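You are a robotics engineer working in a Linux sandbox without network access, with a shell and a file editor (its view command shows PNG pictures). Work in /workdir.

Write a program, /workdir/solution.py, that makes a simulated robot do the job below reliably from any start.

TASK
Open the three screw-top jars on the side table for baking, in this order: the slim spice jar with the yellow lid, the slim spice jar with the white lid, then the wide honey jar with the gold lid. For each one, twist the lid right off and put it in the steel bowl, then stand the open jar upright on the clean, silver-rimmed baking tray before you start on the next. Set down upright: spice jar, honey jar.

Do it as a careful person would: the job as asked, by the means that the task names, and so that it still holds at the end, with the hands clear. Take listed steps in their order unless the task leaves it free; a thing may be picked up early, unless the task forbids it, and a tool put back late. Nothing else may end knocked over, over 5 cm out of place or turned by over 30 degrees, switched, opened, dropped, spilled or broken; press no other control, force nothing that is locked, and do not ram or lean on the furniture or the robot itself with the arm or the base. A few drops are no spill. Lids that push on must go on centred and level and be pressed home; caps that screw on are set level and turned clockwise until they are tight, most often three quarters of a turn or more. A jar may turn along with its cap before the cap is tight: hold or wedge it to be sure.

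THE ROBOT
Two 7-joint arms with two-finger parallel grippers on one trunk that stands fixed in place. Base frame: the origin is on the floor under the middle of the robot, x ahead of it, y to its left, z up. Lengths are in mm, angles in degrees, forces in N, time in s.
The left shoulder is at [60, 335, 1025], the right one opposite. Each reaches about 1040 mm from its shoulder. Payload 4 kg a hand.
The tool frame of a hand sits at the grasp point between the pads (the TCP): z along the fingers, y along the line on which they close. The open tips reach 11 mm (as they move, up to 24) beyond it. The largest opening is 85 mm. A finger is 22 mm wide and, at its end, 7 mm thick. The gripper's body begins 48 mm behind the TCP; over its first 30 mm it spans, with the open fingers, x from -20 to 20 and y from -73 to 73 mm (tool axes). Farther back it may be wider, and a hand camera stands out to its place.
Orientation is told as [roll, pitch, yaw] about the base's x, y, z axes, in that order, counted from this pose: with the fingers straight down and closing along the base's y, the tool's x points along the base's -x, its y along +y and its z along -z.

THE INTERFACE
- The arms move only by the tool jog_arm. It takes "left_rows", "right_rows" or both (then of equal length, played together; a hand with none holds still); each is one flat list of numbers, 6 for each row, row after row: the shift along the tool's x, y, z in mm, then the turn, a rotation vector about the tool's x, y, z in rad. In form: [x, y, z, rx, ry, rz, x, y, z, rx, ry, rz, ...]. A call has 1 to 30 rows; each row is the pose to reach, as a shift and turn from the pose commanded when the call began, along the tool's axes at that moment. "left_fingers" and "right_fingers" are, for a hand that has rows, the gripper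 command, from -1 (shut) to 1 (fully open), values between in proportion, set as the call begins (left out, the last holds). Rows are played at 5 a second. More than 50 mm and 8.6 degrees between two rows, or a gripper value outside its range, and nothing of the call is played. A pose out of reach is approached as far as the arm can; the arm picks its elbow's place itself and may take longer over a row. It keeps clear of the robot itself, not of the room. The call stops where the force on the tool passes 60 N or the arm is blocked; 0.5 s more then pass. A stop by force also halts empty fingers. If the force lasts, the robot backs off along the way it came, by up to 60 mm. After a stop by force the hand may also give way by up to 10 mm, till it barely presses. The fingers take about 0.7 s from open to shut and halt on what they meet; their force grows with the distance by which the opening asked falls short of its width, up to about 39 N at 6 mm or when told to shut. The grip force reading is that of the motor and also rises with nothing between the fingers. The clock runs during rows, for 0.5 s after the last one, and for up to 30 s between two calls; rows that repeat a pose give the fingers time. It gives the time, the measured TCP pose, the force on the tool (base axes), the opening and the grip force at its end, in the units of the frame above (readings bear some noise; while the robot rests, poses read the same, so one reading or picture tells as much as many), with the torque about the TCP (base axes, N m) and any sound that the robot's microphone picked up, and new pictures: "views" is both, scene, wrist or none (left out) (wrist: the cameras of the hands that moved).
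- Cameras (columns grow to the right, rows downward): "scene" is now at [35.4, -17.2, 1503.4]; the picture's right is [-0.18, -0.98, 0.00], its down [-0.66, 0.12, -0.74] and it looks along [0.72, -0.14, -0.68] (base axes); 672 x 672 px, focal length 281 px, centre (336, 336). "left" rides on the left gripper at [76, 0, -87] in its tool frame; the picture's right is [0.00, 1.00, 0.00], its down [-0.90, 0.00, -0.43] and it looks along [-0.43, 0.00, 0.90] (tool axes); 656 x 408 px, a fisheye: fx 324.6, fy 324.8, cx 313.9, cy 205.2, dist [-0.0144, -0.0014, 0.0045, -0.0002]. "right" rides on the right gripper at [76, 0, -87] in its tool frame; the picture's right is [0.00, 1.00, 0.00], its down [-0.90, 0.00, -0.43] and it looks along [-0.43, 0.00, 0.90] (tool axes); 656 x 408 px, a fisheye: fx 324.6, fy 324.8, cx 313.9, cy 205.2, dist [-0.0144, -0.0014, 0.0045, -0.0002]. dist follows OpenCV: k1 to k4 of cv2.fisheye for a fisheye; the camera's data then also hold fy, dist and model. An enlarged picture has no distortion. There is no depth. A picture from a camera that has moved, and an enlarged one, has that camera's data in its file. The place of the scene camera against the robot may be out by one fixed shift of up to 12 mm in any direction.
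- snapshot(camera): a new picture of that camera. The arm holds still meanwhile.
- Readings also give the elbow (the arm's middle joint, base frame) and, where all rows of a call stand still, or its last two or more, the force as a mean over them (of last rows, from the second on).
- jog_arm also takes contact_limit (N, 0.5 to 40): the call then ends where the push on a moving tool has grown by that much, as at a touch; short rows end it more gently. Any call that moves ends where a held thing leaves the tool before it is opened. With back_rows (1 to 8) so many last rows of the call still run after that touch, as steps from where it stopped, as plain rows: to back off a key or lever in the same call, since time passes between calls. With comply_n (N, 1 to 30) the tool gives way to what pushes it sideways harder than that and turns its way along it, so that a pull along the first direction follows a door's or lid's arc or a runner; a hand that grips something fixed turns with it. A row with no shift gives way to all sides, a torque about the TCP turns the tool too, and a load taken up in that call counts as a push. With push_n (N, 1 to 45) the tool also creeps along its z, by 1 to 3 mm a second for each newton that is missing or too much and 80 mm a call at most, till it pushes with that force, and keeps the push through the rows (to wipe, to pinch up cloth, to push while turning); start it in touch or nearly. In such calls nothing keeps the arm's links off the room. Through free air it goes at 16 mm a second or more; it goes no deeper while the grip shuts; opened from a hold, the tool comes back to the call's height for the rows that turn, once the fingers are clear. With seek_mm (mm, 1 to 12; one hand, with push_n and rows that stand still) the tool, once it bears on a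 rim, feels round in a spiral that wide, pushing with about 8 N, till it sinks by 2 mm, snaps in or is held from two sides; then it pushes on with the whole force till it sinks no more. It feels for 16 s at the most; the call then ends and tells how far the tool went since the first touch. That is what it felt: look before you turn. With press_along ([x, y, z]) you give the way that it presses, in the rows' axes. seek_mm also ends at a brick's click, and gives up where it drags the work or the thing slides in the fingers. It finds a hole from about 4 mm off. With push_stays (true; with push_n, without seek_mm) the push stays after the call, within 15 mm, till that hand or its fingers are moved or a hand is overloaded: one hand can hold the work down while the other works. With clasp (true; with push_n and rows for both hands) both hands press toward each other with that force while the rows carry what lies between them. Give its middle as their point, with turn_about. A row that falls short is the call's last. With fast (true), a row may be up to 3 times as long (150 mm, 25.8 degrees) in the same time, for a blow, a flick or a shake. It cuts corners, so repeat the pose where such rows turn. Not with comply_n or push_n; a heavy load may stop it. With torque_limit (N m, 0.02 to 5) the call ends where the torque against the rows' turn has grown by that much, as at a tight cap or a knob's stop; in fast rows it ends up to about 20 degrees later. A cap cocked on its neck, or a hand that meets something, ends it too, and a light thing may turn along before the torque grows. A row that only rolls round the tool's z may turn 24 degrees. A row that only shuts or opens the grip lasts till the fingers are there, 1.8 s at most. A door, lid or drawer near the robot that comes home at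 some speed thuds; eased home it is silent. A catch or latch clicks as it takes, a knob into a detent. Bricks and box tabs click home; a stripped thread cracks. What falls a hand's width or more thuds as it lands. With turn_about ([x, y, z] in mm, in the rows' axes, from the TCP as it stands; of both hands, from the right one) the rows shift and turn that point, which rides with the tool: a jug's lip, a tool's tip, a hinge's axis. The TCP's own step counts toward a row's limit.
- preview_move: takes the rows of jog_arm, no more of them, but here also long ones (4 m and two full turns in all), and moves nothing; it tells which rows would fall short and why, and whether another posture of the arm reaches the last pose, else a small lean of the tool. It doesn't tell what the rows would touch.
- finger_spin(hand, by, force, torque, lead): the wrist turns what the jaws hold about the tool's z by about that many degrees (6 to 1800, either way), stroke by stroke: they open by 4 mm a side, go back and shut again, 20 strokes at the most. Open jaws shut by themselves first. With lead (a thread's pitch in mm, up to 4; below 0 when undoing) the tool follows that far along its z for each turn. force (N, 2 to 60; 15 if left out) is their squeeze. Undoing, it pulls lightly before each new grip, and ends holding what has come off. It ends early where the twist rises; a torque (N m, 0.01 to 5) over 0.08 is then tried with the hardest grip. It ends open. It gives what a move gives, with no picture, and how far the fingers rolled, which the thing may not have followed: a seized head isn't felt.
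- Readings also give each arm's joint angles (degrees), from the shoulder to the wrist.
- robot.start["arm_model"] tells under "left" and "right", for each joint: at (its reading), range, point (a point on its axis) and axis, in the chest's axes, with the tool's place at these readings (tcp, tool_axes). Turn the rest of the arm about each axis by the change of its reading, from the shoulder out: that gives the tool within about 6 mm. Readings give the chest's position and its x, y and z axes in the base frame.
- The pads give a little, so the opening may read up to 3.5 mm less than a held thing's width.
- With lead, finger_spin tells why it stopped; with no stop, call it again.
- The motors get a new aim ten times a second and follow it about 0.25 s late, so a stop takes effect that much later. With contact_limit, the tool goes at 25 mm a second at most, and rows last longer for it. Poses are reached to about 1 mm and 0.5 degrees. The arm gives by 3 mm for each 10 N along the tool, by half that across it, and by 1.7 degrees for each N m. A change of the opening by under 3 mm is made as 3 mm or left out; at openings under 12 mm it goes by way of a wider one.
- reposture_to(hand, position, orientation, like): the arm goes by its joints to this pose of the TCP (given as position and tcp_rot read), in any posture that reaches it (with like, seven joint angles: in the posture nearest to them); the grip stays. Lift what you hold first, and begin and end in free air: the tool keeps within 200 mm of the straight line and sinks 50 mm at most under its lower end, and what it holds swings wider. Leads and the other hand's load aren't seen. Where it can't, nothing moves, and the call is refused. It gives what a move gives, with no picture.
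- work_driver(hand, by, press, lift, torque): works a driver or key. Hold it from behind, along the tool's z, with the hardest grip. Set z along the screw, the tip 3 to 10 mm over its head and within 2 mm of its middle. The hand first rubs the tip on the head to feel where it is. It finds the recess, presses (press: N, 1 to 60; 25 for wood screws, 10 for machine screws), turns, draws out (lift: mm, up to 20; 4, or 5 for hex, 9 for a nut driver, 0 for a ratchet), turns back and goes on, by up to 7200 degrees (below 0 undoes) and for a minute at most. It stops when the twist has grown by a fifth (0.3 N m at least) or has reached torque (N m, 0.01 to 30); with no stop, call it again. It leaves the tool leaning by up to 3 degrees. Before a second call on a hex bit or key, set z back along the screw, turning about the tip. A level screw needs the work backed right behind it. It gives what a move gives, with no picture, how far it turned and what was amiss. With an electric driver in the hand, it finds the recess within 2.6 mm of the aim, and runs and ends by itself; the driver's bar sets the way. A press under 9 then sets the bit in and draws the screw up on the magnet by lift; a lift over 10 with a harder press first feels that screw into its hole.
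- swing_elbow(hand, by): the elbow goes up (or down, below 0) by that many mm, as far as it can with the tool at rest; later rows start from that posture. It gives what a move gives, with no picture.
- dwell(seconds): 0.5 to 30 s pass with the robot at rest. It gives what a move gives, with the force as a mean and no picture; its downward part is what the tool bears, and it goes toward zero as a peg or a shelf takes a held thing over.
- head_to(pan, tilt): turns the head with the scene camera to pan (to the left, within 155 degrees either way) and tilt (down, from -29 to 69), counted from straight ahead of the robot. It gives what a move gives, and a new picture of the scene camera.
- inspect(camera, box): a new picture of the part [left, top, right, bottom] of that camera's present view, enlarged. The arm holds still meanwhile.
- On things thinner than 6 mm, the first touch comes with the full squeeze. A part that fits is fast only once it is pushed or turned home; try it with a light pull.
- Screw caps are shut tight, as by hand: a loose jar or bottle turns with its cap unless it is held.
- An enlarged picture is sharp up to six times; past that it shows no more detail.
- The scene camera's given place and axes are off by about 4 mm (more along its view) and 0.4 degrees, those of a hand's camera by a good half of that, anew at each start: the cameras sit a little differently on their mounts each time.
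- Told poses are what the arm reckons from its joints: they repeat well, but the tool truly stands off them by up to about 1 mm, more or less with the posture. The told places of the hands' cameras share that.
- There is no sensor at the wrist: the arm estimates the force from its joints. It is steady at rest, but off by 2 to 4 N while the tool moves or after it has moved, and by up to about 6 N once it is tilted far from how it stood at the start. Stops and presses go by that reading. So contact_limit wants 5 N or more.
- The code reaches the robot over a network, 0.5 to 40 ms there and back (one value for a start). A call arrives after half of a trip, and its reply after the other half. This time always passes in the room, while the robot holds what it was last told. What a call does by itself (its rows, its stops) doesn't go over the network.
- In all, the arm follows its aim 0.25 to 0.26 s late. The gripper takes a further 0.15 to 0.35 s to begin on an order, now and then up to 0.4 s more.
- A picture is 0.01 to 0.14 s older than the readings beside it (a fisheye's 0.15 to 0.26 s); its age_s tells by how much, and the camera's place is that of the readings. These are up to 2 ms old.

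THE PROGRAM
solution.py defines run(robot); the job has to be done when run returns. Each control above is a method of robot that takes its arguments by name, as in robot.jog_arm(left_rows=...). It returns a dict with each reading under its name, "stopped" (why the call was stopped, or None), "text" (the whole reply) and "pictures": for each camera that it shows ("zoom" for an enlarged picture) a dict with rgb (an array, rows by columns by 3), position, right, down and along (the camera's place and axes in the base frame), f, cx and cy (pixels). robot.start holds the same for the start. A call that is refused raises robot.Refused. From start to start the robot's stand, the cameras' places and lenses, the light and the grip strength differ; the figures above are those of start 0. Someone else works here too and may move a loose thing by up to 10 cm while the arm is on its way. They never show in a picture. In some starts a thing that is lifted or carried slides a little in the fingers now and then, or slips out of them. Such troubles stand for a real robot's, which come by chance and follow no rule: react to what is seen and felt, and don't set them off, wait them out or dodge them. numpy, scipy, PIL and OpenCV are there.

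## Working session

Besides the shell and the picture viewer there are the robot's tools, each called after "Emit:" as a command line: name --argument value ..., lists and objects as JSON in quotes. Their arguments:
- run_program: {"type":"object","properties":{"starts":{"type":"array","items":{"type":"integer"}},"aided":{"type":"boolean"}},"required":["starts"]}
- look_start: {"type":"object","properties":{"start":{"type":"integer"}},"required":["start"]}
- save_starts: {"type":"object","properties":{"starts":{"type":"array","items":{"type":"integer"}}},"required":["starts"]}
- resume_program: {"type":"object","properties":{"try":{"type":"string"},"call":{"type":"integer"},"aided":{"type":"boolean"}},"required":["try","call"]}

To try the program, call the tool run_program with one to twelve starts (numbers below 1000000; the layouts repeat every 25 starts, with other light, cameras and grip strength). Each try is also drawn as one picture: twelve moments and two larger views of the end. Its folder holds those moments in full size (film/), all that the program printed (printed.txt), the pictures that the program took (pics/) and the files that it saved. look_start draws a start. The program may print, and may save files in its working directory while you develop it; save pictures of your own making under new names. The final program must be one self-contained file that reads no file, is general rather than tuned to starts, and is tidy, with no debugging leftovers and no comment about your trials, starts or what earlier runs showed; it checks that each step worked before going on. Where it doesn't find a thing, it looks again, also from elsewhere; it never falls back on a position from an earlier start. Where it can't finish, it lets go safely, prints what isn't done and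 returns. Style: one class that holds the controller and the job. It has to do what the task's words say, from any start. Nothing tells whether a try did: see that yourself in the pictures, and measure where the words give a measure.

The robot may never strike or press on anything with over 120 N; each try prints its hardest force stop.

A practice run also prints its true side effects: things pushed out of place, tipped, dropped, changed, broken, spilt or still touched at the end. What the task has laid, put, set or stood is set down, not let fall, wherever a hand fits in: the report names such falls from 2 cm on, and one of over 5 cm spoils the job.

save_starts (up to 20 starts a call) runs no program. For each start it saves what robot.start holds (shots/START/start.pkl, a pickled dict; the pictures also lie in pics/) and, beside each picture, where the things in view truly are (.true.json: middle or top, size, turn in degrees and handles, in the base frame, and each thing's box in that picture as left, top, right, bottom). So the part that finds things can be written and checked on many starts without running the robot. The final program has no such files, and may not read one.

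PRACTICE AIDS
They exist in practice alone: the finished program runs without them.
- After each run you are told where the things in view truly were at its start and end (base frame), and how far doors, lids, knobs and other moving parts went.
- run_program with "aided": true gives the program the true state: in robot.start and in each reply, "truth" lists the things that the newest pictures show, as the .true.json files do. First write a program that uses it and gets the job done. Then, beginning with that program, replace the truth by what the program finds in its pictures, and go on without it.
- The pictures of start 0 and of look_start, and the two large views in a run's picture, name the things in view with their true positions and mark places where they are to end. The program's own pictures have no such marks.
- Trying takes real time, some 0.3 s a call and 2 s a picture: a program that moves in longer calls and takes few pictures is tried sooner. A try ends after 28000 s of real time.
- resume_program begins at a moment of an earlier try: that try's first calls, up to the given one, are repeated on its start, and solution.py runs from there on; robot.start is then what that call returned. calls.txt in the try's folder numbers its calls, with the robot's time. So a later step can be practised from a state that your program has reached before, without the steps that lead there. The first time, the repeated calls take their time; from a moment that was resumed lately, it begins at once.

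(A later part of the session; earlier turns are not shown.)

```bash
cd /workdir; cut -c1-170 runs/010_start6/out.txt | grep -v truth | sed -n 150,460p | sed -e 's/ q=.*\] STOP/ STOP/' -e 's/ q=.*//' -e 's/jog_arm //' | grep -v -e snapshot -e way_is -e can_follow | cut -c1-130
```

```text
     = measure_slide(yellow, view, [673.5  49.6 689.3], view, [773.5  69.4 731.5]) -> 0.0 0.0s
 85 t=140.1 right p=[927.1, 100.4, 778.4] r=[1.5, 78.1, -166.6] F=[-1.8, 0.5, 1.3] w=41.2
     = measure_slide(yellow, view, [673.5  49.6 689.3], view, [927.   99.5 732.2]) -> 1.0 0.0s
 87 t=140.1 inspect scene
     = find_tray(view, [951.5   0.  689.3], 140) -> [951.5  -4.5   0. ] 0.4s
>> stand_down(yellow)
 88 t=141.9 dwell 
 89 t=145.0 right p=[927.0, 100.3, 739.8] r=[1.2, 78.0, -166.8] F=[-1.5, 1.2, 6.4] w=41.2 STOP stopped in row 13 (right hand): 
     = carry(yellow, 42, fn) -> True 1.9s
>> withdraw(yellow)
 90 t=146.3 right p=[927.0, 100.3, 739.7] r=[1.2, 78.0, -166.9] F=[-1.4, 1.0, 5.9] w=67.6
 91 t=147.8 right p=[858.3, 86.0, 759.4] r=[1.2, 78.0, -166.8] F=[-2.9, 1.1, 3.3] w=67.6
 92 t=149.2 right p=[828.4, 79.1, 859.3] r=[1.2, 78.0, -166.8] F=[-1.9, 0.2, 2.2] w=67.6
     = find_jar(view, yellow, False, [927.   99.5 693.3], 40) -> [927.5 101.2 693.3] 0.1s
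 94 t=152.2 right p=[680.0, -341.0, 899.7] r=[-0.4, 78.4, -150.6] F=[-1.4, 0.7, 2.8] w=67.6
>> survey()
 95 t=152.2 inspect scene
     = find_bowl(view, [670.5 232.  689.3], 150) -> [673.3 229.  689.3] 0.4s
     = find_tray(view, [951.5  -4.5 689.3], 140) -> [950.5  -3.    0.2] 0.6s
     = find_jar(view, yellow, False, [927.5 101.2 693.3], 150) -> [929.5  99.1 693.3] 0.1s
     = find_jar(view, white, True, [675.1 -82.5 689.3], 150) -> [674.7 -81.8 689.3] 0.2s
     = find_jar(view, honey, True, [ 679.4 -219.7  689.3], 150) -> [ 675.4 -213.   689.3] 0.3s
>> grasp(white)
     = choose_path(right, arr(16, 5, 4), [30 24 18 12  6  0  6 12 18 24 30 36 42 48 54 60], grip the spice jar with the white lid,
>> close_in_on(white)
 96 t=156.0 right p=[653.5, -85.4, 887.6] r=[0.8, 77.8, -166.9] F=[-2.9, 0.2, 2.9] w=67.6
 97 t=157.3 right p=[568.1, -104.7, 850.1] r=[0.4, 78.0, -167.8] F=[-3.3, 1.3, 4.5] w=67.6
     = find_jar(view, white, True, [674.7 -81.8 689.3], 60, in_depth=True) -> [674.9 -79.5 685.2] 0.1s
     = find_jar(view, honey, True, [ 675.4 -213.   689.3], 130, in_depth=True) -> [ 715.  -233.9  654.1] 0.4s
 99 t=159.5 right p=[586.2, -97.7, 738.5] r=[0.5, 78.0, -167.7] F=[-0.7, 1.0, 2.9] w=67.6
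     = find_jar(view, white, True, [674.9 -79.5 689.3], 40, in_depth=True) -> [672.1 -80.4 688.7] 0.2s
     = find_jar(view, honey, True, [ 675.4 -213.   689.3], 130, in_depth=True) -> [ 680.2 -214.4  685.1] 0.5s
101 t=161.2 right p=[609.3, -94.1, 736.1] r=[-1.8, 78.1, -169.5] F=[-2.1, 2.6, 2.8] w=67.6
102 t=162.9 right p=[671.4, -80.2, 734.5] r=[0.2, 77.9, -167.8] F=[-2.3, -0.5, 1.5] w=67.6
     = find_jar(view, white, True, [672.1 -80.4 689.3], 16, in_depth=True) -> [672.6 -80.1 686.4] 0.3s
104 t=164.3 right p=[672.5, -80.1, 735.3] r=[0.2, 77.9, -167.7] F=[-2.5, 0.1, 2.1] w=67.6
     = close_in_on(white) -> True 1.8s
105 t=166.1 right p=[672.4, -80.0, 735.3] r=[0.2, 77.9, -167.7] F=[-2.0, -0.5, 2.1] w=41.6
     = choose_path(right, arr(2225, 3, 4), arr(2225,), bring the spice jar with the white lid in reach, opening=63.0, ignore=white
>> carry(white, 20, fn)
107 t=167.5 right p=[672.7, -80.2, 755.5] r=[0.2, 77.9, -167.7] F=[-1.6, -0.4, -1.4] w=41.6
     = measure_slide(white, view, [672.6 -80.1 689.3], view, [672.9 -80.3 709.5]) -> 0.0 0.0s
     = choose_path(right, arr(2225, 3, 4), arr(2225,), bring the spice jar with the white lid in reach, opening=63.0, ignore=white
109 t=169.3 right p=[638.8, 10.3, 755.1] r=[0.4, 78.0, -167.8] F=[-0.6, -0.8, 3.0] w=41.6
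     = measure_slide(white, view, [672.6 -80.1 689.3], view, [639.1  10.2 709.1]) -> 0.0 0.0s
>> stand_down(white)
111 t=170.5 dwell 
112 t=172.5 right p=[639.1, 9.8, 735.4] r=[0.5, 78.0, -167.6] F=[-2.4, 0.8, 4.7] w=41.6 STOP stopped in row 8 (right hand): the 
     = carry(white, 20, fn) -> True 0.4s
>> twist_lid_off(white)
>> centre_over_lid(white, [639.1  10.2 774.3], 12.0)
113 t=175.4 left p=[638.5, 9.8, 859.3] r=[-0.1, -0.1, -123.3] F=[1.0, 0.7, 3.0] w=58.8
     = find_lid(view, white, [639.1  10.2 774.3], 12) -> [638.5  11.2 774.3] 0.1s
115 t=178.5 left p=[639.7, 10.4, 859.0] r=[0.0, -0.1, 147.3] F=[0.4, 1.1, 1.3] w=58.8
     = find_lid(view, white, [639.1  10.2 774.3], 12) -> [638.   10.2 774.3] 0.1s
     = centre_over_lid(white, [639.1  10.2 774.3], 12.0) -> [637.7  11.  774.3] 0.3s
>> feel_lid(white, [637.7  11.  774.3])
117 t=180.1 left p=[637.3, 11.1, 839.6] r=[-0.2, 0.1, 147.3] F=[0.7, -1.2, 1.0] w=0.0
118 t=182.6 left p=[638.6, 10.6, 817.5] r=[-0.2, 0.1, 147.3] F=[-0.1, -0.9, 3.7] w=0.0 STOP stopped in row 10 (left hand): the for
119 t=183.6 left p=[638.1, 10.6, 829.3] r=[-0.2, 0.1, 147.3] F=[-1.6, -1.8, 2.6] w=0.0
120 t=185.1 left p=[637.9, 10.5, 829.4] r=[-0.2, 0.1, 147.3] F=[-1.5, -1.7, 2.4] w=59.2
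     = feel_lid(white, [637.7  11.  774.3]) -> 774.5604487197168 0.0s
121 t=186.6 left p=[638.0, 11.4, 800.3] r=[0.2, 0.2, 146.8] F=[-0.2, -1.4, 1.6] w=59.2
122 t=187.9 left p=[637.6, 10.9, 800.5] r=[0.2, 0.1, 146.8] F=[-1.8, -2.6, 2.9] w=38.8
123 t=190.8 left p=[638.1, 10.8, 801.9] r=[0.2, -0.1, -122.9] F=[-0.1, -2.4, 2.0] w=38.8
124 t=192.0 left p=[638.2, 10.8, 801.9] r=[0.2, -0.1, -122.9] F=[-1.5, -1.4, 2.4] w=52.8
125 t=194.9 left p=[637.4, 10.9, 801.2] r=[-0.1, -0.3, 146.7] F=[2.3, 0.9, 2.6] w=52.8
126 t=196.9 left p=[637.0, 11.1, 801.3] r=[0.1, -0.2, 146.7] F=[1.9, -1.2, 3.0] w=38.8
127 t=199.8 left p=[637.5, 10.4, 802.4] r=[0.1, -0.1, -123.1] F=[1.2, -2.5, 3.0] w=38.8
>> lift_if_free([637.7  11.  802.8])
128 t=200.8 left p=[637.3, 11.1, 804.5] r=[0.1, 0.0, -123.1] F=[1.9, -2.8, -2.9] w=38.8
129 t=201.7 left p=[637.4, 10.3, 802.5] r=[0.1, -0.1, -123.1] F=[-1.0, -3.4, 1.5] w=38.8
     = lift_if_free([637.7  11.  802.8]) -> False 0.0s
130 t=203.0 left p=[637.3, 11.3, 802.3] r=[0.1, -0.1, -123.1] F=[0.5, 0.1, 1.6] w=52.8
131 t=205.9 left p=[638.2, 11.3, 803.2] r=[-0.1, -0.2, 146.9] F=[-0.4, -0.7, 2.0] w=52.8
132 t=207.6 left p=[637.7, 10.6, 803.5] r=[0.1, -0.1, 146.8] F=[-1.3, -3.1, 3.4] w=38.8
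133 t=210.5 left p=[638.1, 11.2, 805.1] r=[0.0, -0.1, -122.9] F=[1.0, -2.2, 3.5] w=38.8
>> lift_if_free([637.7  11.  803.8])
134 t=211.4 left p=[637.8, 11.6, 808.8] r=[-0.1, 0.0, -123.0] F=[-0.3, -2.3, 1.7] w=38.8
135 t=213.1 left p=[638.3, 11.2, 834.1] r=[-0.1, 0.0, -123.0] F=[-1.4, -0.2, 0.6] w=38.8
     = lift_if_free([637.7  11.  803.8]) -> True 0.0s
>> put_lid_in_bowl(white)
>> lay_lid_in_bowl(white)
136 t=214.2 left p=[638.2, 10.4, 865.1] r=[-0.2, -0.1, -123.0] F=[-1.0, -1.3, 0.8] w=38.4
137 t=216.3 left p=[652.4, 229.7, 864.4] r=[-0.3, 0.0, -179.8] F=[-1.5, -1.2, 0.9] w=38.4
     = find_bowl(view, [673.3 229.  689.6], 130) -> [670.1 233.3 689.6] 0.4s
139 t=217.9 left p=[691.8, 221.3, 832.7] r=[0.2, 0.0, 179.7] F=[0.6, -0.2, 0.9] w=38.4
     = find_bowl(view, [670.1 233.3 689.6], 110) -> [672.6 232.5 689.6] 0.4s
141 t=219.9 left p=[691.2, 221.3, 752.8] r=[0.1, 0.0, 179.7] F=[1.4, -1.9, 1.0] w=38.4
142 t=222.6 left p=[692.6, 221.0, 720.2] r=[0.2, 0.0, 179.8] F=[-1.3, -0.8, 2.0] w=38.4 STOP stopped in row 10 (left hand): the fo
143 t=223.7 left p=[692.6, 221.0, 720.2] r=[0.2, 0.0, 179.7] F=[-1.6, -0.6, 1.3] w=48.4
144 t=225.2 left p=[692.8, 221.0, 790.6] r=[0.2, 0.1, 179.8] F=[-0.6, 0.4, 1.6] w=48.4
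     = lay_lid_in_bowl(white) -> True 0.9s
145 t=226.6 left p=[692.8, 220.9, 864.5] r=[0.2, 0.1, 179.8] F=[0.5, 0.7, 1.6] w=48.4
146 t=227.7 left p=[649.9, 234.2, 864.2] r=[0.2, 0.1, 179.8] F=[0.1, -0.9, 2.0] w=48.4
     = find_bowl(view, [670.1 233.3 689.6], 130) -> [670.1 231.4 689.6] 0.6s
     = find_lid(view, white, [670.1 231.4 696.6], 55) -> [691.8 221.1 696.6] 0.1s
148 t=230.3 left p=[560.1, 398.0, 1001.3] r=[-0.3, -0.2, -179.8] F=[-0.1, -1.7, 1.0] w=48.4
>> put_on_tray(white)
>> carry(white, 42, fn)
150 t=232.2 right p=[639.4, 10.1, 777.5] r=[0.4, 78.0, -167.7] F=[-2.8, 0.8, 0.5] w=41.6
     = measure_slide(white, view, [637.7  11.  689.6], view, [638.   11.1 731.6]) -> 0.0 0.0s
152 t=232.2 inspect scene
     = find_tray(view, [950.5  -3.  689.6], 140) -> [951.5  -4.5   0. ] 0.7s
     = choose_path(right, arr(3000, 3, 4), arr(3000,), put the spice jar with the white lid on the tray, opening=63.0, ignore=whit
153 t=235.4 right p=[777.0, 5.5, 777.8] r=[0.4, 78.0, -167.5] F=[-2.4, 0.8, 1.0] w=41.6
     = measure_slide(white, view, [637.7  11.  689.6], view, [775.6   6.4 731.9]) -> 0.0 0.0s
155 t=237.5 right p=[926.3, 0.7, 776.7] r=[0.2, 78.1, -167.6] F=[-3.2, 2.2, 1.6] w=41.6
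     = measure_slide(white, view, [637.7  11.  689.6], view, [925.    1.7 730.8]) -> 0.0 0.0s
157 t=237.5 inspect scene
     = find_tray(view, [951.5  -4.5 689.6], 140) -> [952.5  -4.5   0.2] 0.4s
>> stand_down(white)
158 t=239.2 dwell 
159 t=242.2 right p=[926.9, 0.6, 739.3] r=[0.2, 78.0, -167.6] F=[0.3, 0.5, 4.4] w=41.6 STOP stopped in row 12 (right hand): the f
     = carry(white, 42, fn) -> True 2.2s
>> withdraw(white)
160 t=243.6 right p=[925.8, 1.0, 739.3] r=[0.2, 77.9, -167.7] F=[-0.2, 0.9, 5.7] w=67.6
161 t=245.1 right p=[857.4, -13.9, 759.2] r=[0.2, 78.0, -167.7] F=[-1.8, 0.7, 2.4] w=67.6
162 t=246.4 right p=[828.5, -20.2, 858.7] r=[0.2, 77.9, -167.7] F=[-2.5, 1.2, 2.8] w=67.6
     = find_jar(view, white, False, [925.    1.7 693.6], 40) -> [923.9   1.1 693.6] 0.1s
164 t=249.1 right p=[679.1, -339.9, 899.5] r=[-2.0, 78.2, -152.2] F=[-0.9, 2.0, 3.0] w=67.6
>> survey()
165 t=249.1 inspect scene
     = find_bowl(view, [670.1 231.4 689.6], 150) -> [674.  227.5 689.6] 0.4s
     = find_tray(view, [952.5  -4.5 689.6], 140) -> [951.   -1.5   0.2] 0.7s
     = find_jar(view, yellow, False, [929.5  99.1 693.6], 150) -> [929.2  99.  693.6] 0.2s
     = find_jar(view, white, False, [923.9   1.1 693.6], 150) -> [930.3  -1.2 693.6] 0.1s
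     = find_jar(view, honey, True, [ 680.2 -214.4  689.6], 150) -> [ 675.3 -213.   689.6] 0.3s
>> grasp(honey)
     = choose_path(right, arr(16, 5, 4), [30 24 18 12  6  0  6 12 18 24 30 36 42 48 54 60], grip the honey jar, opening=94.0, igno
>> close_in_on(honey)
166 t=253.1 right p=[655.7, -213.1, 888.7] r=[1.9, 77.9, -177.7] F=[-1.9, 0.4, 4.0] w=85.3
167 t=255.0 right p=[565.0, -212.1, 849.2] r=[-0.5, 78.0, 179.4] F=[-1.3, 2.2, 5.1] w=85.3
     = find_jar(view, honey, True, [ 675.3 -213.   689.6], 60, in_depth=True) -> [ 676.9 -210.5  683.3] 0.3s
169 t=256.9 right p=[587.6, -210.9, 739.7] r=[-0.4, 78.1, 179.5] F=[-2.4, 1.2, 4.8] w=85.3
     = find_jar(view, honey, True, [ 676.9 -210.5  689.6], 40, in_depth=True) -> [ 678.1 -211.   686.1] 0.4s
171 t=258.6 right p=[613.4, -211.4, 735.7] r=[-0.4, 78.0, 179.4] F=[-4.7, 0.7, 3.4] w=85.3
172 t=260.3 right p=[677.2, -210.9, 735.1] r=[-0.2, 78.2, -179.9] F=[-2.8, 0.7, 4.4] w=85.3
     = find_jar(view, honey, True, [ 678.1 -211.   689.6], 16, in_depth=True) -> [ 674.5 -210.9  686.2] 0.3s
174 t=261.6 right p=[675.1, -210.3, 735.9] r=[-0.3, 77.7, 179.5] F=[-1.5, 1.4, 3.0] w=85.3
     = close_in_on(honey) -> True 1.3s
175 t=263.4 right p=[675.1, -210.6, 736.0] r=[-0.4, 77.7, 179.4] F=[-2.1, 1.2, 3.2] w=69.2
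     = choose_path(right, arr(925, 3, 4), arr(925,), bring the honey jar in reach, opening=90.0, ignore=honey, load=35.0) -> [[ 67
>> carry(honey, 20, fn)
177 t=265.0 right p=[675.0, -210.7, 755.9] r=[-0.1, 78.0, 179.7] F=[-3.1, 1.3, -1.1] w=69.2
     = measure_slide(honey, view, [ 674.5 -210.9  689.6], view, [ 674.7 -211.1  709.5]) -> 1.0 0.0s
     = choose_path(right, arr(925, 3, 4), arr(925,), bring the honey jar in reach, opening=90.0, ignore=honey, load=35.0) -> [[ 67
179 t=267.9 right p=[637.4, 14.4, 756.3] r=[0.4, 78.2, -167.5] F=[-1.7, -1.1, 6.3] w=69.6
     = measure_slide(honey, view, [ 674.5 -210.9  689.6], view, [637.3  13.9 709.9]) -> 10.0 0.0s
>> stand_down(honey)
181 t=269.1 dwell 
182 t=270.1 right p=[637.5, 14.1, 756.2] r=[-0.5, 78.3, -168.4] F=[0.2, 1.3, 2.6] w=69.6 STOP stopped in row 2 (right hand): th
183 t=271.2 right p=[637.4, 14.2, 756.2] r=[-0.2, 78.3, -168.1] F=[-2.6, 1.6, 1.7] w=69.6 STOP stopped in row 3 (right hand): t
     = carry(honey, 20, fn) -> False 0.4s
>> withdraw(honey)
184 t=272.5 right p=[638.5, 14.3, 756.5] r=[2.1, 78.2, -165.8] F=[-1.6, 0.2, 2.7] w=85.3
185 t=274.0 right p=[569.9, -0.4, 776.3] r=[1.8, 78.1, -166.0] F=[-2.1, 2.1, 3.3] w=85.3
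186 t=275.4 right p=[539.8, -7.6, 876.6] r=[1.8, 78.0, -166.0] F=[-2.5, 0.9, 2.2] w=85.3
>> grasp(honey)
     = choose_path(right, arr(16, 5, 4), [30 24 18 12  6  0  6 12 18 24 30 36 42 48 54 60], grip the honey jar, opening=94.0, igno
>> close_in_on(honey)
187 t=276.5 right p=[618.3, 9.8, 889.7] r=[-0.5, 78.3, -168.5] F=[-2.9, 0.9, 4.2] w=85.3
188 t=277.9 right p=[530.0, -8.8, 849.8] r=[0.8, 77.7, -167.3] F=[-1.5, 0.8, 3.3] w=85.3
     = find_jar(view, honey, True, [637.3  13.9 689.6], 60, in_depth=True) -> [645.5  13.3 682.2] 0.3s
190 t=279.8 right p=[556.9, -4.8, 738.5] r=[-1.1, 78.1, -168.9] F=[-3.9, 2.9, 3.3] w=85.3
     = find_jar(view, honey, True, [645.5  13.3 689.6], 40, in_depth=True) -> [645.9  13.4 685.5] 0.4s
192 t=281.3 right p=[582.8, -0.2, 736.9] r=[1.2, 78.1, -166.8] F=[-2.0, -0.6, 3.1] w=85.3
193 t=283.1 right p=[646.1, 13.2, 735.2] r=[-1.6, 77.8, -169.7] F=[-2.8, 2.2, 2.6] w=85.3
     = find_jar(view, honey, True, [645.9  13.4 689.6], 16, in_depth=True) -> [641.8  12.1 686.7] 0.4s
195 t=284.5 right p=[640.9, 12.2, 734.7] r=[1.2, 78.1, -166.7] F=[-2.2, 3.0, 5.0] w=85.3
     = close_in_on(honey) -> True 1.3s
196 t=286.4 right p=[642.0, 12.3, 736.0] r=[1.6, 78.1, -166.5] F=[-1.2, 0.5, 5.7] w=69.2
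>> twist_lid_off(honey)
>> centre_over_lid(honey, [641.8  12.1 774.6], 12.0)
197 t=289.9 left p=[642.0, 12.2, 859.5] r=[0.2, 0.1, -122.9] F=[0.4, -1.2, 1.0] w=80.4
     = find_lid(view, honey, [641.8  12.1 774.6], 12) -> [637.3  13.5 774.6] 0.1s
199 t=293.8 left p=[642.2, 11.7, 859.9] r=[-0.2, -0.1, 147.0] F=[0.0, -1.0, 2.7] w=80.4
     = find_lid(view, honey, [641.8  12.1 774.6], 12) -> [640.9  10.8 774.6] 0.1s
     = centre_over_lid(honey, [641.8  12.1 774.6], 12.0) -> [637.7  10.3 774.6] 0.4s
>> feel_lid(honey, [637.7  10.3 774.6])
201 t=295.4 left p=[637.1, 10.6, 835.2] r=[0.1, 0.1, 147.0] F=[-0.8, -1.2, 1.5] w=0.0
202 t=298.0 left p=[637.0, 10.7, 813.4] r=[0.1, 0.0, 147.0] F=[-0.7, -0.6, 1.3] w=0.0 STOP stopped in row 10 (left hand): the forc
203 t=299.0 left p=[638.0, 10.6, 824.8] r=[0.1, 0.1, 147.0] F=[0.6, -1.1, 0.5] w=0.0
204 t=300.5 left p=[637.8, 10.5, 824.8] r=[0.1, 0.0, 147.0] F=[0.8, -1.2, 0.7] w=79.9
     = feel_lid(honey, [637.7  10.3 774.6]) -> 774.4604487197167 0.0s
205 t=302.0 left p=[636.9, 10.1, 796.5] r=[0.1, 0.0, 147.0] F=[0.4, 0.5, 2.5] w=79.9
206 t=303.8 left p=[638.0, 11.6, 797.4] r=[-0.3, -0.1, 147.1] F=[1.4, 1.4, 0.2] w=59.6
207 t=306.8 left p=[638.4, 11.9, 798.7] r=[-0.3, 0.2, -123.2] F=[-1.0, 3.1, 3.9] w=59.6
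208 t=308.3 left p=[638.3, 11.8, 798.9] r=[-0.1, 0.1, -123.2] F=[0.5, -0.5, 1.7] w=74.3
209 t=311.2 left p=[636.9, 9.5, 796.7] r=[0.0, -0.1, 147.0] F=[0.3, -2.4, 2.0] w=74.3
210 t=313.1 left p=[638.4, 11.0, 798.0] r=[-0.3, -0.1, 147.3] F=[2.2, 3.2, 2.1] w=58.8
211 t=316.0 left p=[638.5, 12.2, 799.4] r=[-0.2, 0.1, -122.7] F=[2.2, 2.6, 3.2] w=58.8
>> lift_if_free([637.7  10.3 798.8])
212 t=316.9 left p=[638.3, 11.9, 799.5] r=[-0.3, 0.2, -122.6] F=[4.4, 1.8, -2.5] w=58.8
213 t=317.8 left p=[638.4, 11.8, 799.5] r=[-0.2, 0.1, -122.6] F=[0.6, 4.0, 2.4] w=58.8
     = lift_if_free([637.7  10.3 798.8]) -> False 0.0s
214 t=319.8 left p=[638.6, 12.7, 799.5] r=[-0.3, 0.1, -122.5] F=[0.4, -1.9, 2.0] w=74.3
215 t=322.9 left p=[635.8, 6.3, 796.8] r=[0.1, 0.0, 146.9] F=[0.6, 0.0, 1.1] w=74.3
216 t=323.8 left p=[638.2, 10.3, 799.2] r=[0.1, 0.0, 146.9] F=[0.3, -2.7, 2.2] w=74.3
217 t=325.5 left p=[638.6, 11.3, 799.8] r=[0.0, 0.1, 146.7] F=[-1.2, 2.0, 3.7] w=59.6
218 t=328.4 left p=[638.7, 12.1, 801.3] r=[-0.2, 0.2, -123.4] F=[-0.2, 5.6, 5.1] w=59.6
>> lift_if_free([637.7  10.3 799.8])
219 t=329.3 left p=[638.6, 12.1, 801.3] r=[0.0, 0.1, -123.4] F=[1.3, 4.3, -0.6] w=59.6
220 t=330.3 left p=[638.7, 12.1, 801.3] r=[0.0, 0.1, -123.4] F=[-0.4, 5.5, 5.5] w=59.6
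     = lift_if_free([637.7  10.3 799.8]) -> False 0.0s
221 t=332.8 left p=[638.7, 12.2, 801.3] r=[0.2, 0.1, -123.4] F=[0.0, -0.2, 3.0] w=74.3
222 t=335.7 left p=[637.0, 9.1, 798.5] r=[0.0, -0.1, 147.1] F=[0.6, -1.1, 2.7] w=74.3
223 t=337.8 left p=[638.6, 10.7, 800.1] r=[-0.2, 0.2, 147.3] F=[2.1, 1.0, 2.7] w=58.8
224 t=340.7 left p=[638.4, 12.2, 800.2] r=[0.0, 0.1, -122.9] F=[-0.9, 4.1, 3.9] w=58.8
>> lift_if_free([637.7  10.3 800.8])
225 t=341.6 left p=[638.4, 11.0, 803.6] r=[0.0, 0.0, -122.9] F=[-0.7, -0.4, 1.1] w=58.8
226 t=343.3 left p=[637.2, 8.3, 829.5] r=[0.2, -0.2, -123.1] F=[-2.7, -1.2, 2.1] w=58.8
     = lift_if_free([637.7  10.3 800.8]) -> True 0.0s
>> put_lid_in_bowl(honey)
>> lay_lid_in_bowl(honey)
227 t=344.4 left p=[637.6, 8.6, 865.0] r=[0.2, -0.2, -123.1] F=[1.8, -1.0, 1.4] w=58.8
228 t=346.5 left p=[652.7, 227.4, 864.4] r=[-0.1, 0.0, -179.7] F=[-0.4, -2.0, 3.0] w=58.8
     = find_bowl(view, [674.  227.5 689.5], 130) -> [670.8 227.5 689.5] 0.6s
230 t=350.4 left p=[670.8, 260.2, 828.3] r=[0.1, 0.0, 90.0] F=[0.6, -2.9, 1.2] w=58.8
     = find_bowl(view, [670.8 227.5 689.5], 110) -> [669.7 234.1 689.5] 0.4s
232 t=352.4 left p=[671.1, 259.3, 749.4] r=[0.1, 0.0, 90.0] F=[0.6, -1.4, 0.3] w=58.8
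233 t=354.1 left p=[670.8, 259.3, 736.1] r=[0.1, 0.0, 90.0] F=[0.5, 0.5, 3.5] w=58.8 STOP stopped in row 6 (left hand): the force 
234 t=355.1 left p=[671.2, 259.0, 736.1] r=[0.1, 0.0, 90.0] F=[0.5, 0.8, 4.0] w=58.8 STOP stopped in row 3 (left hand): the force 
235 t=356.1 left p=[671.0, 258.8, 736.1] r=[0.1, 0.0, 90.0] F=[0.3, -2.1, 2.0] w=58.8 STOP stopped in row 3 (left hand): the force
236 t=357.1 left p=[671.1, 258.7, 736.1] r=[0.1, 0.0, 90.0] F=[0.1, -2.1, 1.5] w=69.6
237 t=358.6 left p=[670.5, 259.2, 806.3] r=[0.1, 0.0, 90.0] F=[0.6, 1.1, 1.3] w=69.6
     = lay_lid_in_bowl(honey) -> True 1.2s
238 t=359.7 left p=[670.7, 259.1, 864.3] r=[0.1, 0.0, 90.0] F=[-0.6, -1.6, 1.4] w=69.6
239 t=362.6 left p=[651.4, 227.6, 864.3] r=[0.1, -0.1, -180.0] F=[-1.1, -0.8, 1.5] w=69.6
     = find_bowl(view, [670.8 227.5 689.5], 130) -> [667.7 228.6 689.5] 0.4s
     = find_lid(view, honey, [667.7 228.6 696.5], 55) -> [662.4 260.6 696.5] 0.1s
241 t=365.2 left p=[559.6, 400.7, 1000.4] r=[-0.1, 0.1, 179.9] F=[0.7, -1.3, 2.0] w=69.6
>> put_on_tray(honey)
>> carry(honey, 42, fn)
243 t=367.0 right p=[641.7, 11.7, 777.8] r=[1.5, 78.1, -166.5] F=[-3.1, 0.6, -2.6] w=69.2
     = measure_slide(honey, view, [637.7  10.3 689.5], view, [637.5   9.9 731.2]) -> -1.0 0.0s
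245 t=367.0 inspect scene
     = find_tray(view, [951.   -1.5 689.5], 140) -> [951.5  -3.5   0.2] 1.0s
     = choose_path(right, arr(3000, 3, 4), arr(3000,), put the honey jar on the tray, opening=90.0, ignore=honey, load=35.0) -> [[
246 t=370.5 right p=[761.0, -41.0, 776.6] r=[-1.3, 77.7, -169.2] F=[-2.5, 1.6, -1.1] w=69.2
     = measure_slide(honey, view, [637.7  10.3 689.5], view, [756.4 -42.4 730. ]) -> -2.0 0.0s
248 t=373.0 right p=[925.9, -114.1, 778.4] r=[-0.6, 78.3, -168.7] F=[-3.4, 0.8, -1.2] w=69.2
     = measure_slide(honey, view, [637.7  10.3 689.5], view, [ 921.8 -115.5  731.7]) -> -1.0 0.0s
250 t=373.0 inspect scene
     = find_tray(view, [951.5  -3.5 689.5], 140) -> [952.  -4.   0.] 1.0s
>> stand_down(honey)
251 t=375.3 dwell 
252 t=378.4 right p=[927.3, -113.0, 739.9] r=[-0.2, 78.2, -168.3] F=[-3.0, 0.5, 2.6] w=69.2 STOP stopped in row 13 (right hand): t
     = carry(honey, 42, fn) -> True 2.9s
>> withdraw(honey)
253 t=379.5 right p=[927.1, -112.9, 740.1] r=[-0.3, 78.2, -168.4] F=[-1.6, 0.4, 2.9] w=85.3
254 t=381.0 right p=[858.7, -127.5, 760.0] r=[-0.2, 78.2, -168.3] F=[-1.4, 0.0, 2.1] w=85.3
255 t=382.3 right p=[828.7, -134.1, 860.0] r=[-0.3, 78.2, -168.4] F=[-0.9, 0.3, 2.0] w=85.3
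     = find_jar(view, honey, False, [ 921.8 -115.5  693.5], 40) -> [ 927.7 -112.7  693.5] 0.2s
257 t=384.6 right p=[680.3, -339.7, 900.3] r=[0.5, 77.8, -149.8] F=[-0.5, 1.9, 3.3] w=85.3
>> survey()
258 t=384.6 inspect scene
     = find_bowl(view, [667.7 228.6 689.5], 150) -> [673.9 227.5 689.5] 0.4s
```

```bash
cd /workdir; cat > dev/lg.sh <<'EOF'
#!/bin/bash
# compact log
grep -v -e '^ *truth' -e snapshot -e way_is -e can_follow "$1/out.txt" | sed -e 's/ q=.*\] STOP/ STOP/' -e 's/jog_arm //' -e 's/: the force on the tool changed by as much.*//' | cut -c1-${2:-150}
EOF
chmod +x dev/lg.sh; dev/lg.sh runs/010_start6 | grep -E '^(20[5-9]|21[0-9]|22[0-6]) '; for s in 1 5 10; do echo == $s; dev/lg.sh runs/010_start$s 200| grep -E 'slide|lift_if_free.*True|feel_lid.*->|centre_over_lid.*->|carry.*->|SOUND|None|choose_path' | sed -e 's/view, \[[^]]*\], view,//' -e 's/choose_path(.*) ->/path/' | cut -c1-150; done
```

```text
205 t=302.0 left p=[636.9, 10.1, 796.5] r=[0.1, 0.0, 147.0] F=[0.4, 0.5, 2.5] w=79.9 q=[21, 64, -23, 50, 22, 69, -6]
206 t=303.8 left p=[638.0, 11.6, 797.4] r=[-0.3, -0.1, 147.1] F=[1.4, 1.4, 0.2] w=59.6 q=[21, 64, -23, 50, 22, 70, -6]
207 t=306.8 left p=[638.4, 11.9, 798.7] r=[-0.3, 0.2, -123.2] F=[-1.0, 3.1, 3.9] w=59.6 q=[27, 62, -5, 50, 5, 68, -88]
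208 t=308.3 left p=[638.3, 11.8, 798.9] r=[-0.1, 0.1, -123.2] F=[0.5, -0.5, 1.7] w=74.3 q=[27, 62, -5, 51, 5, 68, -88]
209 t=311.2 left p=[636.9, 9.5, 796.7] r=[0.0, -0.1, 147.0] F=[0.3, -2.4, 2.0] w=74.3 q=[21, 64, -22, 50, 21, 70, -6]
210 t=313.1 left p=[638.4, 11.0, 798.0] r=[-0.3, -0.1, 147.3] F=[2.2, 3.2, 2.1] w=58.8 q=[21, 64, -22, 50, 21, 70, -6]
211 t=316.0 left p=[638.5, 12.2, 799.4] r=[-0.2, 0.1, -122.7] F=[2.2, 2.6, 3.2] w=58.8 q=[27, 62, -4, 50, 4, 68, -88]
212 t=316.9 left p=[638.3, 11.9, 799.5] r=[-0.3, 0.2, -122.6] F=[4.4, 1.8, -2.5] w=58.8 q=[27, 62, -4, 50, 4, 68, -88]
213 t=317.8 left p=[638.4, 11.8, 799.5] r=[-0.2, 0.1, -122.6] F=[0.6, 4.0, 2.4] w=58.8 q=[27, 62, -4, 50, 4, 68, -88]
214 t=319.8 left p=[638.6, 12.7, 799.5] r=[-0.3, 0.1, -122.5] F=[0.4, -1.9, 2.0] w=74.3 q=[27, 62, -4, 50, 4, 68, -88]
215 t=322.9 left p=[635.8, 6.3, 796.8] r=[0.1, 0.0, 146.9] F=[0.6, 0.0, 1.1] w=74.3 q=[22, 63, -21, 50, 20, 69, -6]
216 t=323.8 left p=[638.2, 10.3, 799.2] r=[0.1, 0.0, 146.9] F=[0.3, -2.7, 2.2] w=74.3 q=[21, 63, -21, 50, 20, 70, -5]
217 t=325.5 left p=[638.6, 11.3, 799.8] r=[0.0, 0.1, 146.7] F=[-1.2, 2.0, 3.7] w=59.6 q=[21, 63, -21, 50, 20, 69, -5]
218 t=328.4 left p=[638.7, 12.1, 801.3] r=[-0.2, 0.2, -123.4] F=[-0.2, 5.6, 5.1] w=59.6 q=[28, 61, -3, 50, 3, 68, -87]
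219 t=329.3 left p=[638.6, 12.1, 801.3] r=[0.0, 0.1, -123.4] F=[1.3, 4.3, -0.6] w=59.6 q=[28, 61, -3, 51, 3, 68, -87]
220 t=330.3 left p=[638.7, 12.1, 801.3] r=[0.0, 0.1, -123.4] F=[-0.4, 5.5, 5.5] w=59.6 q=[28, 61, -3, 51, 3, 68, -87]
221 t=332.8 left p=[638.7, 12.2, 801.3] r=[0.2, 0.1, -123.4] F=[0.0, -0.2, 3.0] w=74.3 q=[28, 61, -3, 51, 3, 68, -87]
222 t=335.7 left p=[637.0, 9.1, 798.5] r=[0.0, -0.1, 147.1] F=[0.6, -1.1, 2.7] w=74.3 q=[22, 63, -20, 50, 19, 70, -5]
223 t=337.8 left p=[638.6, 10.7, 800.1] r=[-0.2, 0.2, 147.3] F=[2.1, 1.0, 2.7] w=58.8 q=[22, 63, -20, 50, 19, 69, -5]
224 t=340.7 left p=[638.4, 12.2, 800.2] r=[0.0, 0.1, -122.9] F=[-0.9, 4.1, 3.9] w=58.8 q=[28, 61, -2, 51, 2, 68, -87]
225 t=341.6 left p=[638.4, 11.0, 803.6] r=[0.0, 0.0, -122.9] F=[-0.7, -0.4, 1.1] w=58.8 q=[28, 61, -2, 51, 2, 68, -87]
226 t=343.3 left p=[637.2, 8.3, 829.5] r=[0.2, -0.2, -123.1] F=[-2.7, -1.2, 2.1] w=58.8 q=[28, 59, -2, 49, 2, 71, -87]
== 1
     = path arr(5, 4) 0.0s
     = find_jar(view, honey, True, [ 630.1 -175.7  692.5], 130, in_depth=True) -> None 0.1s
     = find_lid(view, yellow, [619.3  98.  777.1], 12) -> None 0.0s
     = centre_over_lid(yellow, [619.3  98.  777.1], 12.0) -> [619.3  98.  777.1] 0.2s
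     = feel_lid(yellow, [619.3  98.  777.1]) -> 774.5604487197168 0.0s
     = lift_if_free([619.3  98.  804.8]) -> True 0.0s
     = measure_slide(yellow,  [619.2  98.1 731.8]) -> 0.0 0.0s
     = path [[618.9  98.4 780.4  12. ] [748.  123.  780.4  12. 
     = measure_slide(yellow,  [727.5 117.1 731.9]) -> 0.0 0.0s
     = measure_slide(yellow,  [877.3 147.9 731.8]) -> 0.0 0.0s
     = carry(yellow, 42, fn) -> True 2.5s
     = path arr(5, 4) 0.0s
     = centre_over_lid(white, [619.2 -31.7 774.6], 12.0) -> [620.6 -31.9 774.6] 0.3s
     = feel_lid(white, [620.6 -31.9 774.6]) -> 774.5604487197168 0.0s
     = lift_if_free([620.6 -31.9 804.8]) -> True 0.0s
     = measure_slide(white,  [619.8 -31.6 731.2]) -> 0.0 0.0s
     = path [[618.3 -32.5 777.5  12. ] [748.1   9.8 777.5  12. ] 
     = measure_slide(white,  [728.9   3.4 731. ]) -> -1.0 0.0s
     = measure_slide(white,  [878.3  52.6 730.8]) -> -1.0 0.0s
     = carry(white, 42, fn) -> True 2.1s
     = path arr(5, 4) 0.0s
     = path [[ 621.3 -161.   735.8   -6. ] [ 604.1 -108.7  735.8    3. ] [ 587.   -56
     = measure_slide(honey,  [ 620.5 -162.1  709. ]) -> -1.0 0.0s
     = path [[ 621.2 -161.6  755.2   -6. ] [ 604.  -109.3  755.2    3. ] [ 586.9  -57
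     = measure_slide(honey,  [586.4 -57.3 709.6]) -> 0.0 0.0s
     = carry(honey, 20, fn) -> True 0.4s
     = centre_over_lid(honey, [586.4 -57.3 774.6], 12.0) -> [587.6 -57.6 774.6] 0.3s
     = feel_lid(honey, [587.6 -57.6 774.6]) -> 774.4604487197167 0.0s
     = lift_if_free([587.6 -57.6 799.8]) -> True 0.0s
     = measure_slide(honey,  [587.7 -58.1 731.6]) -> 1.0 0.0s
     = path [[587.8 -56.5 777.8  12. ] [733.1 -52.3 777.8  18. ] [878.4 -48.1 777.8 
     = measure_slide(honey,  [714.9 -54.1 731.6]) -> 0.0 0.0s
     = measure_slide(honey,  [879.  -50.1 732.3]) -> 1.0 0.0s
     = carry(honey, 42, fn) -> True 1.8s
== 5
     = path arr(5, 4) 0.0s
     = find_jar(view, honey, True, [ 622.9 -222.6  689.1], 130, in_depth=True) -> None 0.1s
     = find_lid(view, yellow, [618.5  46.2 774.8], 12) -> None 0.0s
     = centre_over_lid(yellow, [618.5  46.2 774.8], 12.0) -> [618.5  46.2 774.8] 0.3s
     = feel_lid(yellow, [618.5  46.2 774.8]) -> 774.5604487197168 0.0s
     = lift_if_free([618.5  46.2 804.8]) -> True 0.0s
     = measure_slide(yellow,  [618.5  46.2 731.2]) -> 1.0 0.0s
     = path [[618.4  46.1 777.2  12. ] [742.7  68.9 777.2  12. 
     = measure_slide(yellow,  [716.9  64.6 731.1]) -> 0.0 0.0s
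     = measure_slide(yellow,  [866.6  90.8 732. ]) -> 0.0 0.0s
     = carry(yellow, 42, fn) -> True 2.1s
     = path arr(5, 4) 0.0s
     = path [[617.5 -83.5 735.9   6. ] [607.8 -68.6 735.9   9. ] [
     = measure_slide(white,  [617.8 -83.  708.7]) -> 1.0 0.0s
     = path [[617.3 -83.3 755.    6. ] [607.7 -68.2 755.    9. ] [
     = measure_slide(white,  [598.7 -52.5 708.5]) -> 1.0 0.0s
     = carry(white, 20, fn) -> True 0.6s
     = centre_over_lid(white, [598.7 -52.5 774.6], 12.0) -> [601.2 -52.7 774.6] 0.3s
     = feel_lid(white, [601.2 -52.7 774.6]) -> 774.7604487197168 0.0s
     = lift_if_free([601.2 -52.7 804. ]) -> True 0.0s
     = measure_slide(white,  [600.8 -52.6 732. ]) -> 0.0 0.0s
     = path [[598.3 -52.6 778.   12. ] [732.4 -28.  778.   12. ] 
     = measure_slide(white,  [718.5 -30.3 731.5]) -> 0.0 0.0s
     = measure_slide(white,  [868.7  -3.6 731.5]) -> 0.0 0.0s
     = carry(white, 42, fn) -> True 2.4s
     = path arr(5, 4) 0.0s
     = path [[ 617.6 -212.9  735.4  -12. ] [ 600.4 -138.2  735.4    0. ] [ 583.3  -63
     = measure_slide(honey,  [ 618.7 -213.8  709.6]) -> 0.0 0.0s
     = path [[ 618.  -213.3  755.2  -12. ] [ 600.7 -138.6  755.2    0. ] [ 583.5  -63
     = measure_slide(honey,  [583.9 -64.  709.2]) -> 0.0 0.0s
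     = carry(honey, 20, fn) -> True 0.4s
     = centre_over_lid(honey, [583.9 -64.  774.8], 12.0) -> [586.3 -63.5 774.8] 0.3s
     = feel_lid(honey, [586.3 -63.5 774.8]) -> 774.5604487197168 0.0s
     = lift_if_free([586.3 -63.5 800.9]) -> True 0.0s
     = measure_slide(honey,  [586.7 -64.  731.8]) -> 1.0 0.0s
     = path [[ 583.3  -63.8  777.7   12. ] [ 724.4  -91.   777.7   12. ] [ 865.5 -11
     = measure_slide(honey,  [704.8 -87.3 732. ]) -> 1.0 0.0s
     = measure_slide(honey,  [ 867.5 -118.8  731.1]) -> 1.0 0.0s
     = carry(honey, 42, fn) -> True 1.8s
== 10
     = path arr(5, 4) 0.0s
     = find_jar(view, honey, True, [ 625.2 -169.7  690. ], 130, in_depth=True) -> None 0.1s
     = find_lid(view, yellow, [622.7  97.  774.8], 12) -> None 0.0s
     = centre_over_lid(yellow, [622.7  97.  774.8], 12.0) -> [622.7  97.  774.8] 0.3s
     = feel_lid(yellow, [622.7  97.  774.8]) -> 774.2604487197168 0.0s
     = lift_if_free([622.7  97.  803.5]) -> True 0.0s
     = measure_slide(yellow,  [622.3  96.9 731. ]) -> inf 0.0s
     = carry(yellow, 42, fn) -> False 0.2s
     = path arr(5, 4) 0.0s
     = find_jar(view, honey, True, [ 623.8 -169.   689.3], 130, in_depth=True) -> None 0.1s
     = measure_slide(yellow,  [631.2  95.  731.1]) -> 1.0 0.0s
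     = path [[631.3  94.7 777.1  12. ] [755.1 116.3 777.1  12. 
     = measure_slide(yellow,  [728.5 112.5 730.4]) -> 0.0 0.0s
     = measure_slide(yellow,  [878.1 138.  731.9]) -> 5.0 0.0s
     = carry(yellow, 42, fn) -> False 2.0s
     = path arr(5, 4) 0.0s
     = centre_over_lid(white, [621.6 -32.5 774.3], 12.0) -> [620.5 -32.  774.3] 0.3s
     = feel_lid(white, [620.5 -32.  774.3]) -> 774.1604487197168 0.0s
     = lift_if_free([620.5 -32.  803.4]) -> True 0.0s
     = measure_slide(white,  [620.5 -31.9 731.5]) -> 0.0 0.0s
     = path [[621.3 -31.6 777.   12. ] [750.4  -2.  777.   12. ] 
     = measure_slide(white,  [728.1  -7.7 730.9]) -> 0.0 0.0s
     = measure_slide(white,  [878.2  27.4 731.6]) -> 0.0 0.0s
     = carry(white, 42, fn) -> True 1.9s
     = path arr(5, 4) 0.0s
     = path [[ 622.8 -162.9  735.8   -6. ] [ 605.7 -110.5  735.8    3. ] [ 588.6  -58
     = measure_slide(honey,  [ 623.1 -164.   708.8]) -> -1.0 0.0s
     = path [[ 623.2 -163.7  755.4   -6. ] [ 605.9 -111.3  755.4    3. ] [ 588.7  -59
     = measure_slide(honey,  [588.1 -58.1 708.3]) -> -1.0 0.0s
     = carry(honey, 20, fn) -> True 0.6s
     = find_lid(view, honey, [588.1 -58.1 774.2], 12) -> None 0.1s
     = centre_over_lid(honey, [588.1 -58.1 774.2], 12.0) -> [588.1 -58.1 774.2] 0.3s
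     = feel_lid(honey, [588.1 -58.1 774.2]) -> 774.2604487197168 0.0s
     = lift_if_free([588.1 -58.1 799.6]) -> True 0.0s
     = measure_slide(honey,  [588.7 -58.2 731.4]) -> 1.0 0.0s
     = path [[588.  -58.3 778.1  12. ] [718.8 -65.4 778.1  12. ] [849.5 -72.5 778.1 
     = measure_slide(honey,  [712.9 -64.9 730.6]) -> 1.0 0.0s
     = measure_slide(honey,  [851.4 -71.8 733.5]) -> 0.0 0.0s
     = carry(honey, 42, fn) -> True 1.8s
```

```bash
cd /workdir; ls runs/010_start1/pics | grep png | head -20; grep -n -B3 -A4 'find_lid.*None' runs/010_start1/out.txt runs/010_start10/out.txt | cut -c1-200 | grep -v truth
```

```text
000_left.png
000_right.png
000_scene.png
005_scene.png
006_zoom.png
011_right.png
014_right.png
017_right.png
022_left.png
025_left.png
060_left.png
063_left.png
071_left.png
074_right.png
076_right.png
077_zoom.png
080_right.png
083_right.png
084_zoom.png
091_right.png
runs/010_start1/out.txt-46- 17 t=42.4 jog_arm left p=[620.2, 98.1, 862.4] r=[-0.1, -0.1, 147.1] F=[-2.5, -0.4, -1.2] w=59.1 q=[8, 54, -34, 64, 28, 70, -7]
runs/010_start1/out.txt-47- 18 t=42.4 snapshot left
runs/010_start1/out.txt:49:     = find_lid(view, yellow, [619.3  98.  777.1], 12) -> None 0.0s
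runs/010_start1/out.txt-50-     = centre_over_lid(yellow, [619.3  98.  777.1], 12.0) -> [619.3  98.  777.1] 0.2s
runs/010_start1/out.txt-51->> feel_lid(yellow, [619.3  98.  777.1])
runs/010_start1/out.txt-52- 19 t=44.0 jog_arm left p=[618.8, 98.1, 842.0] r=[-0.1, -0.2, 147.3] F=[-0.8, 0.6, -0.4] w=0.0 q=[8, 55, -33, 65, 29, 68, -7]
runs/010_start1/out.txt-53- 20 t=46.7 jog_arm left p=[619.8, 98.2, 817.5] r=[-0.1, -0.3, 147.3] F=[-1.9, 0.4, -0.2] w=0.0 q=[8, 57, -32, 66, 29, 65, -8] STOP stopped in row 11 (left hand): the force o
--
runs/010_start10/out.txt-46- 17 t=41.3 jog_arm left p=[622.8, 97.2, 859.7] r=[-0.2, -0.3, 146.9] F=[-1.4, -0.3, -0.2] w=59.2 q=[8, 54, -33, 63, 28, 71, -6]
runs/010_start10/out.txt-47- 18 t=41.3 snapshot left
runs/010_start10/out.txt:49:     = find_lid(view, yellow, [622.7  97.  774.8], 12) -> None 0.0s
runs/010_start10/out.txt-50-     = centre_over_lid(yellow, [622.7  97.  774.8], 12.0) -> [622.7  97.  774.8] 0.3s
runs/010_start10/out.txt-51->> feel_lid(yellow, [622.7  97.  774.8])
runs/010_start10/out.txt-52- 19 t=42.9 jog_arm left p=[622.2, 96.9, 840.0] r=[-0.1, 0.1, 146.9] F=[-1.5, -1.4, 0.0] w=0.0 q=[8, 55, -33, 65, 29, 68, -7]
runs/010_start10/out.txt-53- 20 t=45.6 jog_arm left p=[623.1, 96.7, 817.2] r=[-0.1, 0.0, 146.9] F=[-0.9, -1.1, 1.1] w=0.0 q=[8, 57, -32, 66, 29, 65, -7] STOP stopped in row 11 (left hand): the force o
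--
runs/010_start10/out.txt-368-173 t=260.2 jog_arm left p=[587.9, -57.7, 859.0] r=[0.3, 0.2, 147.0] F=[0.0, 0.6, -0.6] w=80.8 q=[27, 59, -27, 49, 23, 76, -14]
runs/010_start10/out.txt-369-174 t=260.2 snapshot left
runs/010_start10/out.txt:371:     = find_lid(view, honey, [588.1 -58.1 774.2], 12) -> None 0.1s
runs/010_start10/out.txt-372-     = centre_over_lid(honey, [588.1 -58.1 774.2], 12.0) -> [588.1 -58.1 774.2] 0.3s
runs/010_start10/out.txt-373->> feel_lid(honey, [588.1 -58.1 774.2])
runs/010_start10/out.txt-374-175 t=261.8 jog_arm left p=[587.9, -57.8, 835.7] r=[0.2, 0.0, 147.0] F=[0.6, 1.2, -0.4] w=0.0 q=[27, 61, -26, 50, 24, 73, -14]
runs/010_start10/out.txt-375-176 t=264.4 jog_arm left p=[588.0, -57.9, 813.2] r=[0.2, -0.1, 147.0] F=[-0.9, 1.6, 1.9] w=0.0 q=[26, 62, -27, 51, 25, 71, -15] STOP stopped in row 11 (left hand): the for
```

```bash
cd /workdir; ls runs/010_start10/pics | grep left.png | tr '\n' ' '; cat dev/mont.py; f=$(ls runs/010_start10/pics/*left.png); python3 dev/mont.py 3 650 runs/010_start1/pics/022_left.png runs/010_start1/pics/025_left.png $(echo "$f" | sed -n '2,3p') $(echo "$f" | sed -n '12,13p')
```

```text
000_left.png 022_left.png 025_left.png 053_left.png 055_left.png 064_left.png 128_left.png 130_left.png 156_left.png 158_left.png 166_left.png 212_left.png 214_left.png 238_left.png 240_left.png 250_left.png import sys
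from PIL import Image, ImageDraw
def mont(files,out='/tmp/m.png',cols=3,w=656):
    ims=[Image.open(f).convert('RGB') for f in files]
    ims=[im.resize((w,int(im.height*w/im.width)),Image.LANCZOS) for im in ims]
    rows=[ims[i:i+cols] for i in range(0,len(ims),cols)]
    H=sum(max(i.height for i in r) for r in rows)
    W=Image.new('RGB',(w*cols,H)); y=0;k=0
    for r in rows:
        for i,im in enumerate(r):
            ImageDraw.Draw(im).text((4,4),files[k].split('/')[-1],fill=(255,0,0)); k+=1
            W.paste(im,(i*w,y))
        y+=max(i.height for i in r)
    W.save(out)
if __name__=='__main__': mont(sys.argv[3:],cols=int(sys.argv[1]),w=int(sys.argv[2]))
```

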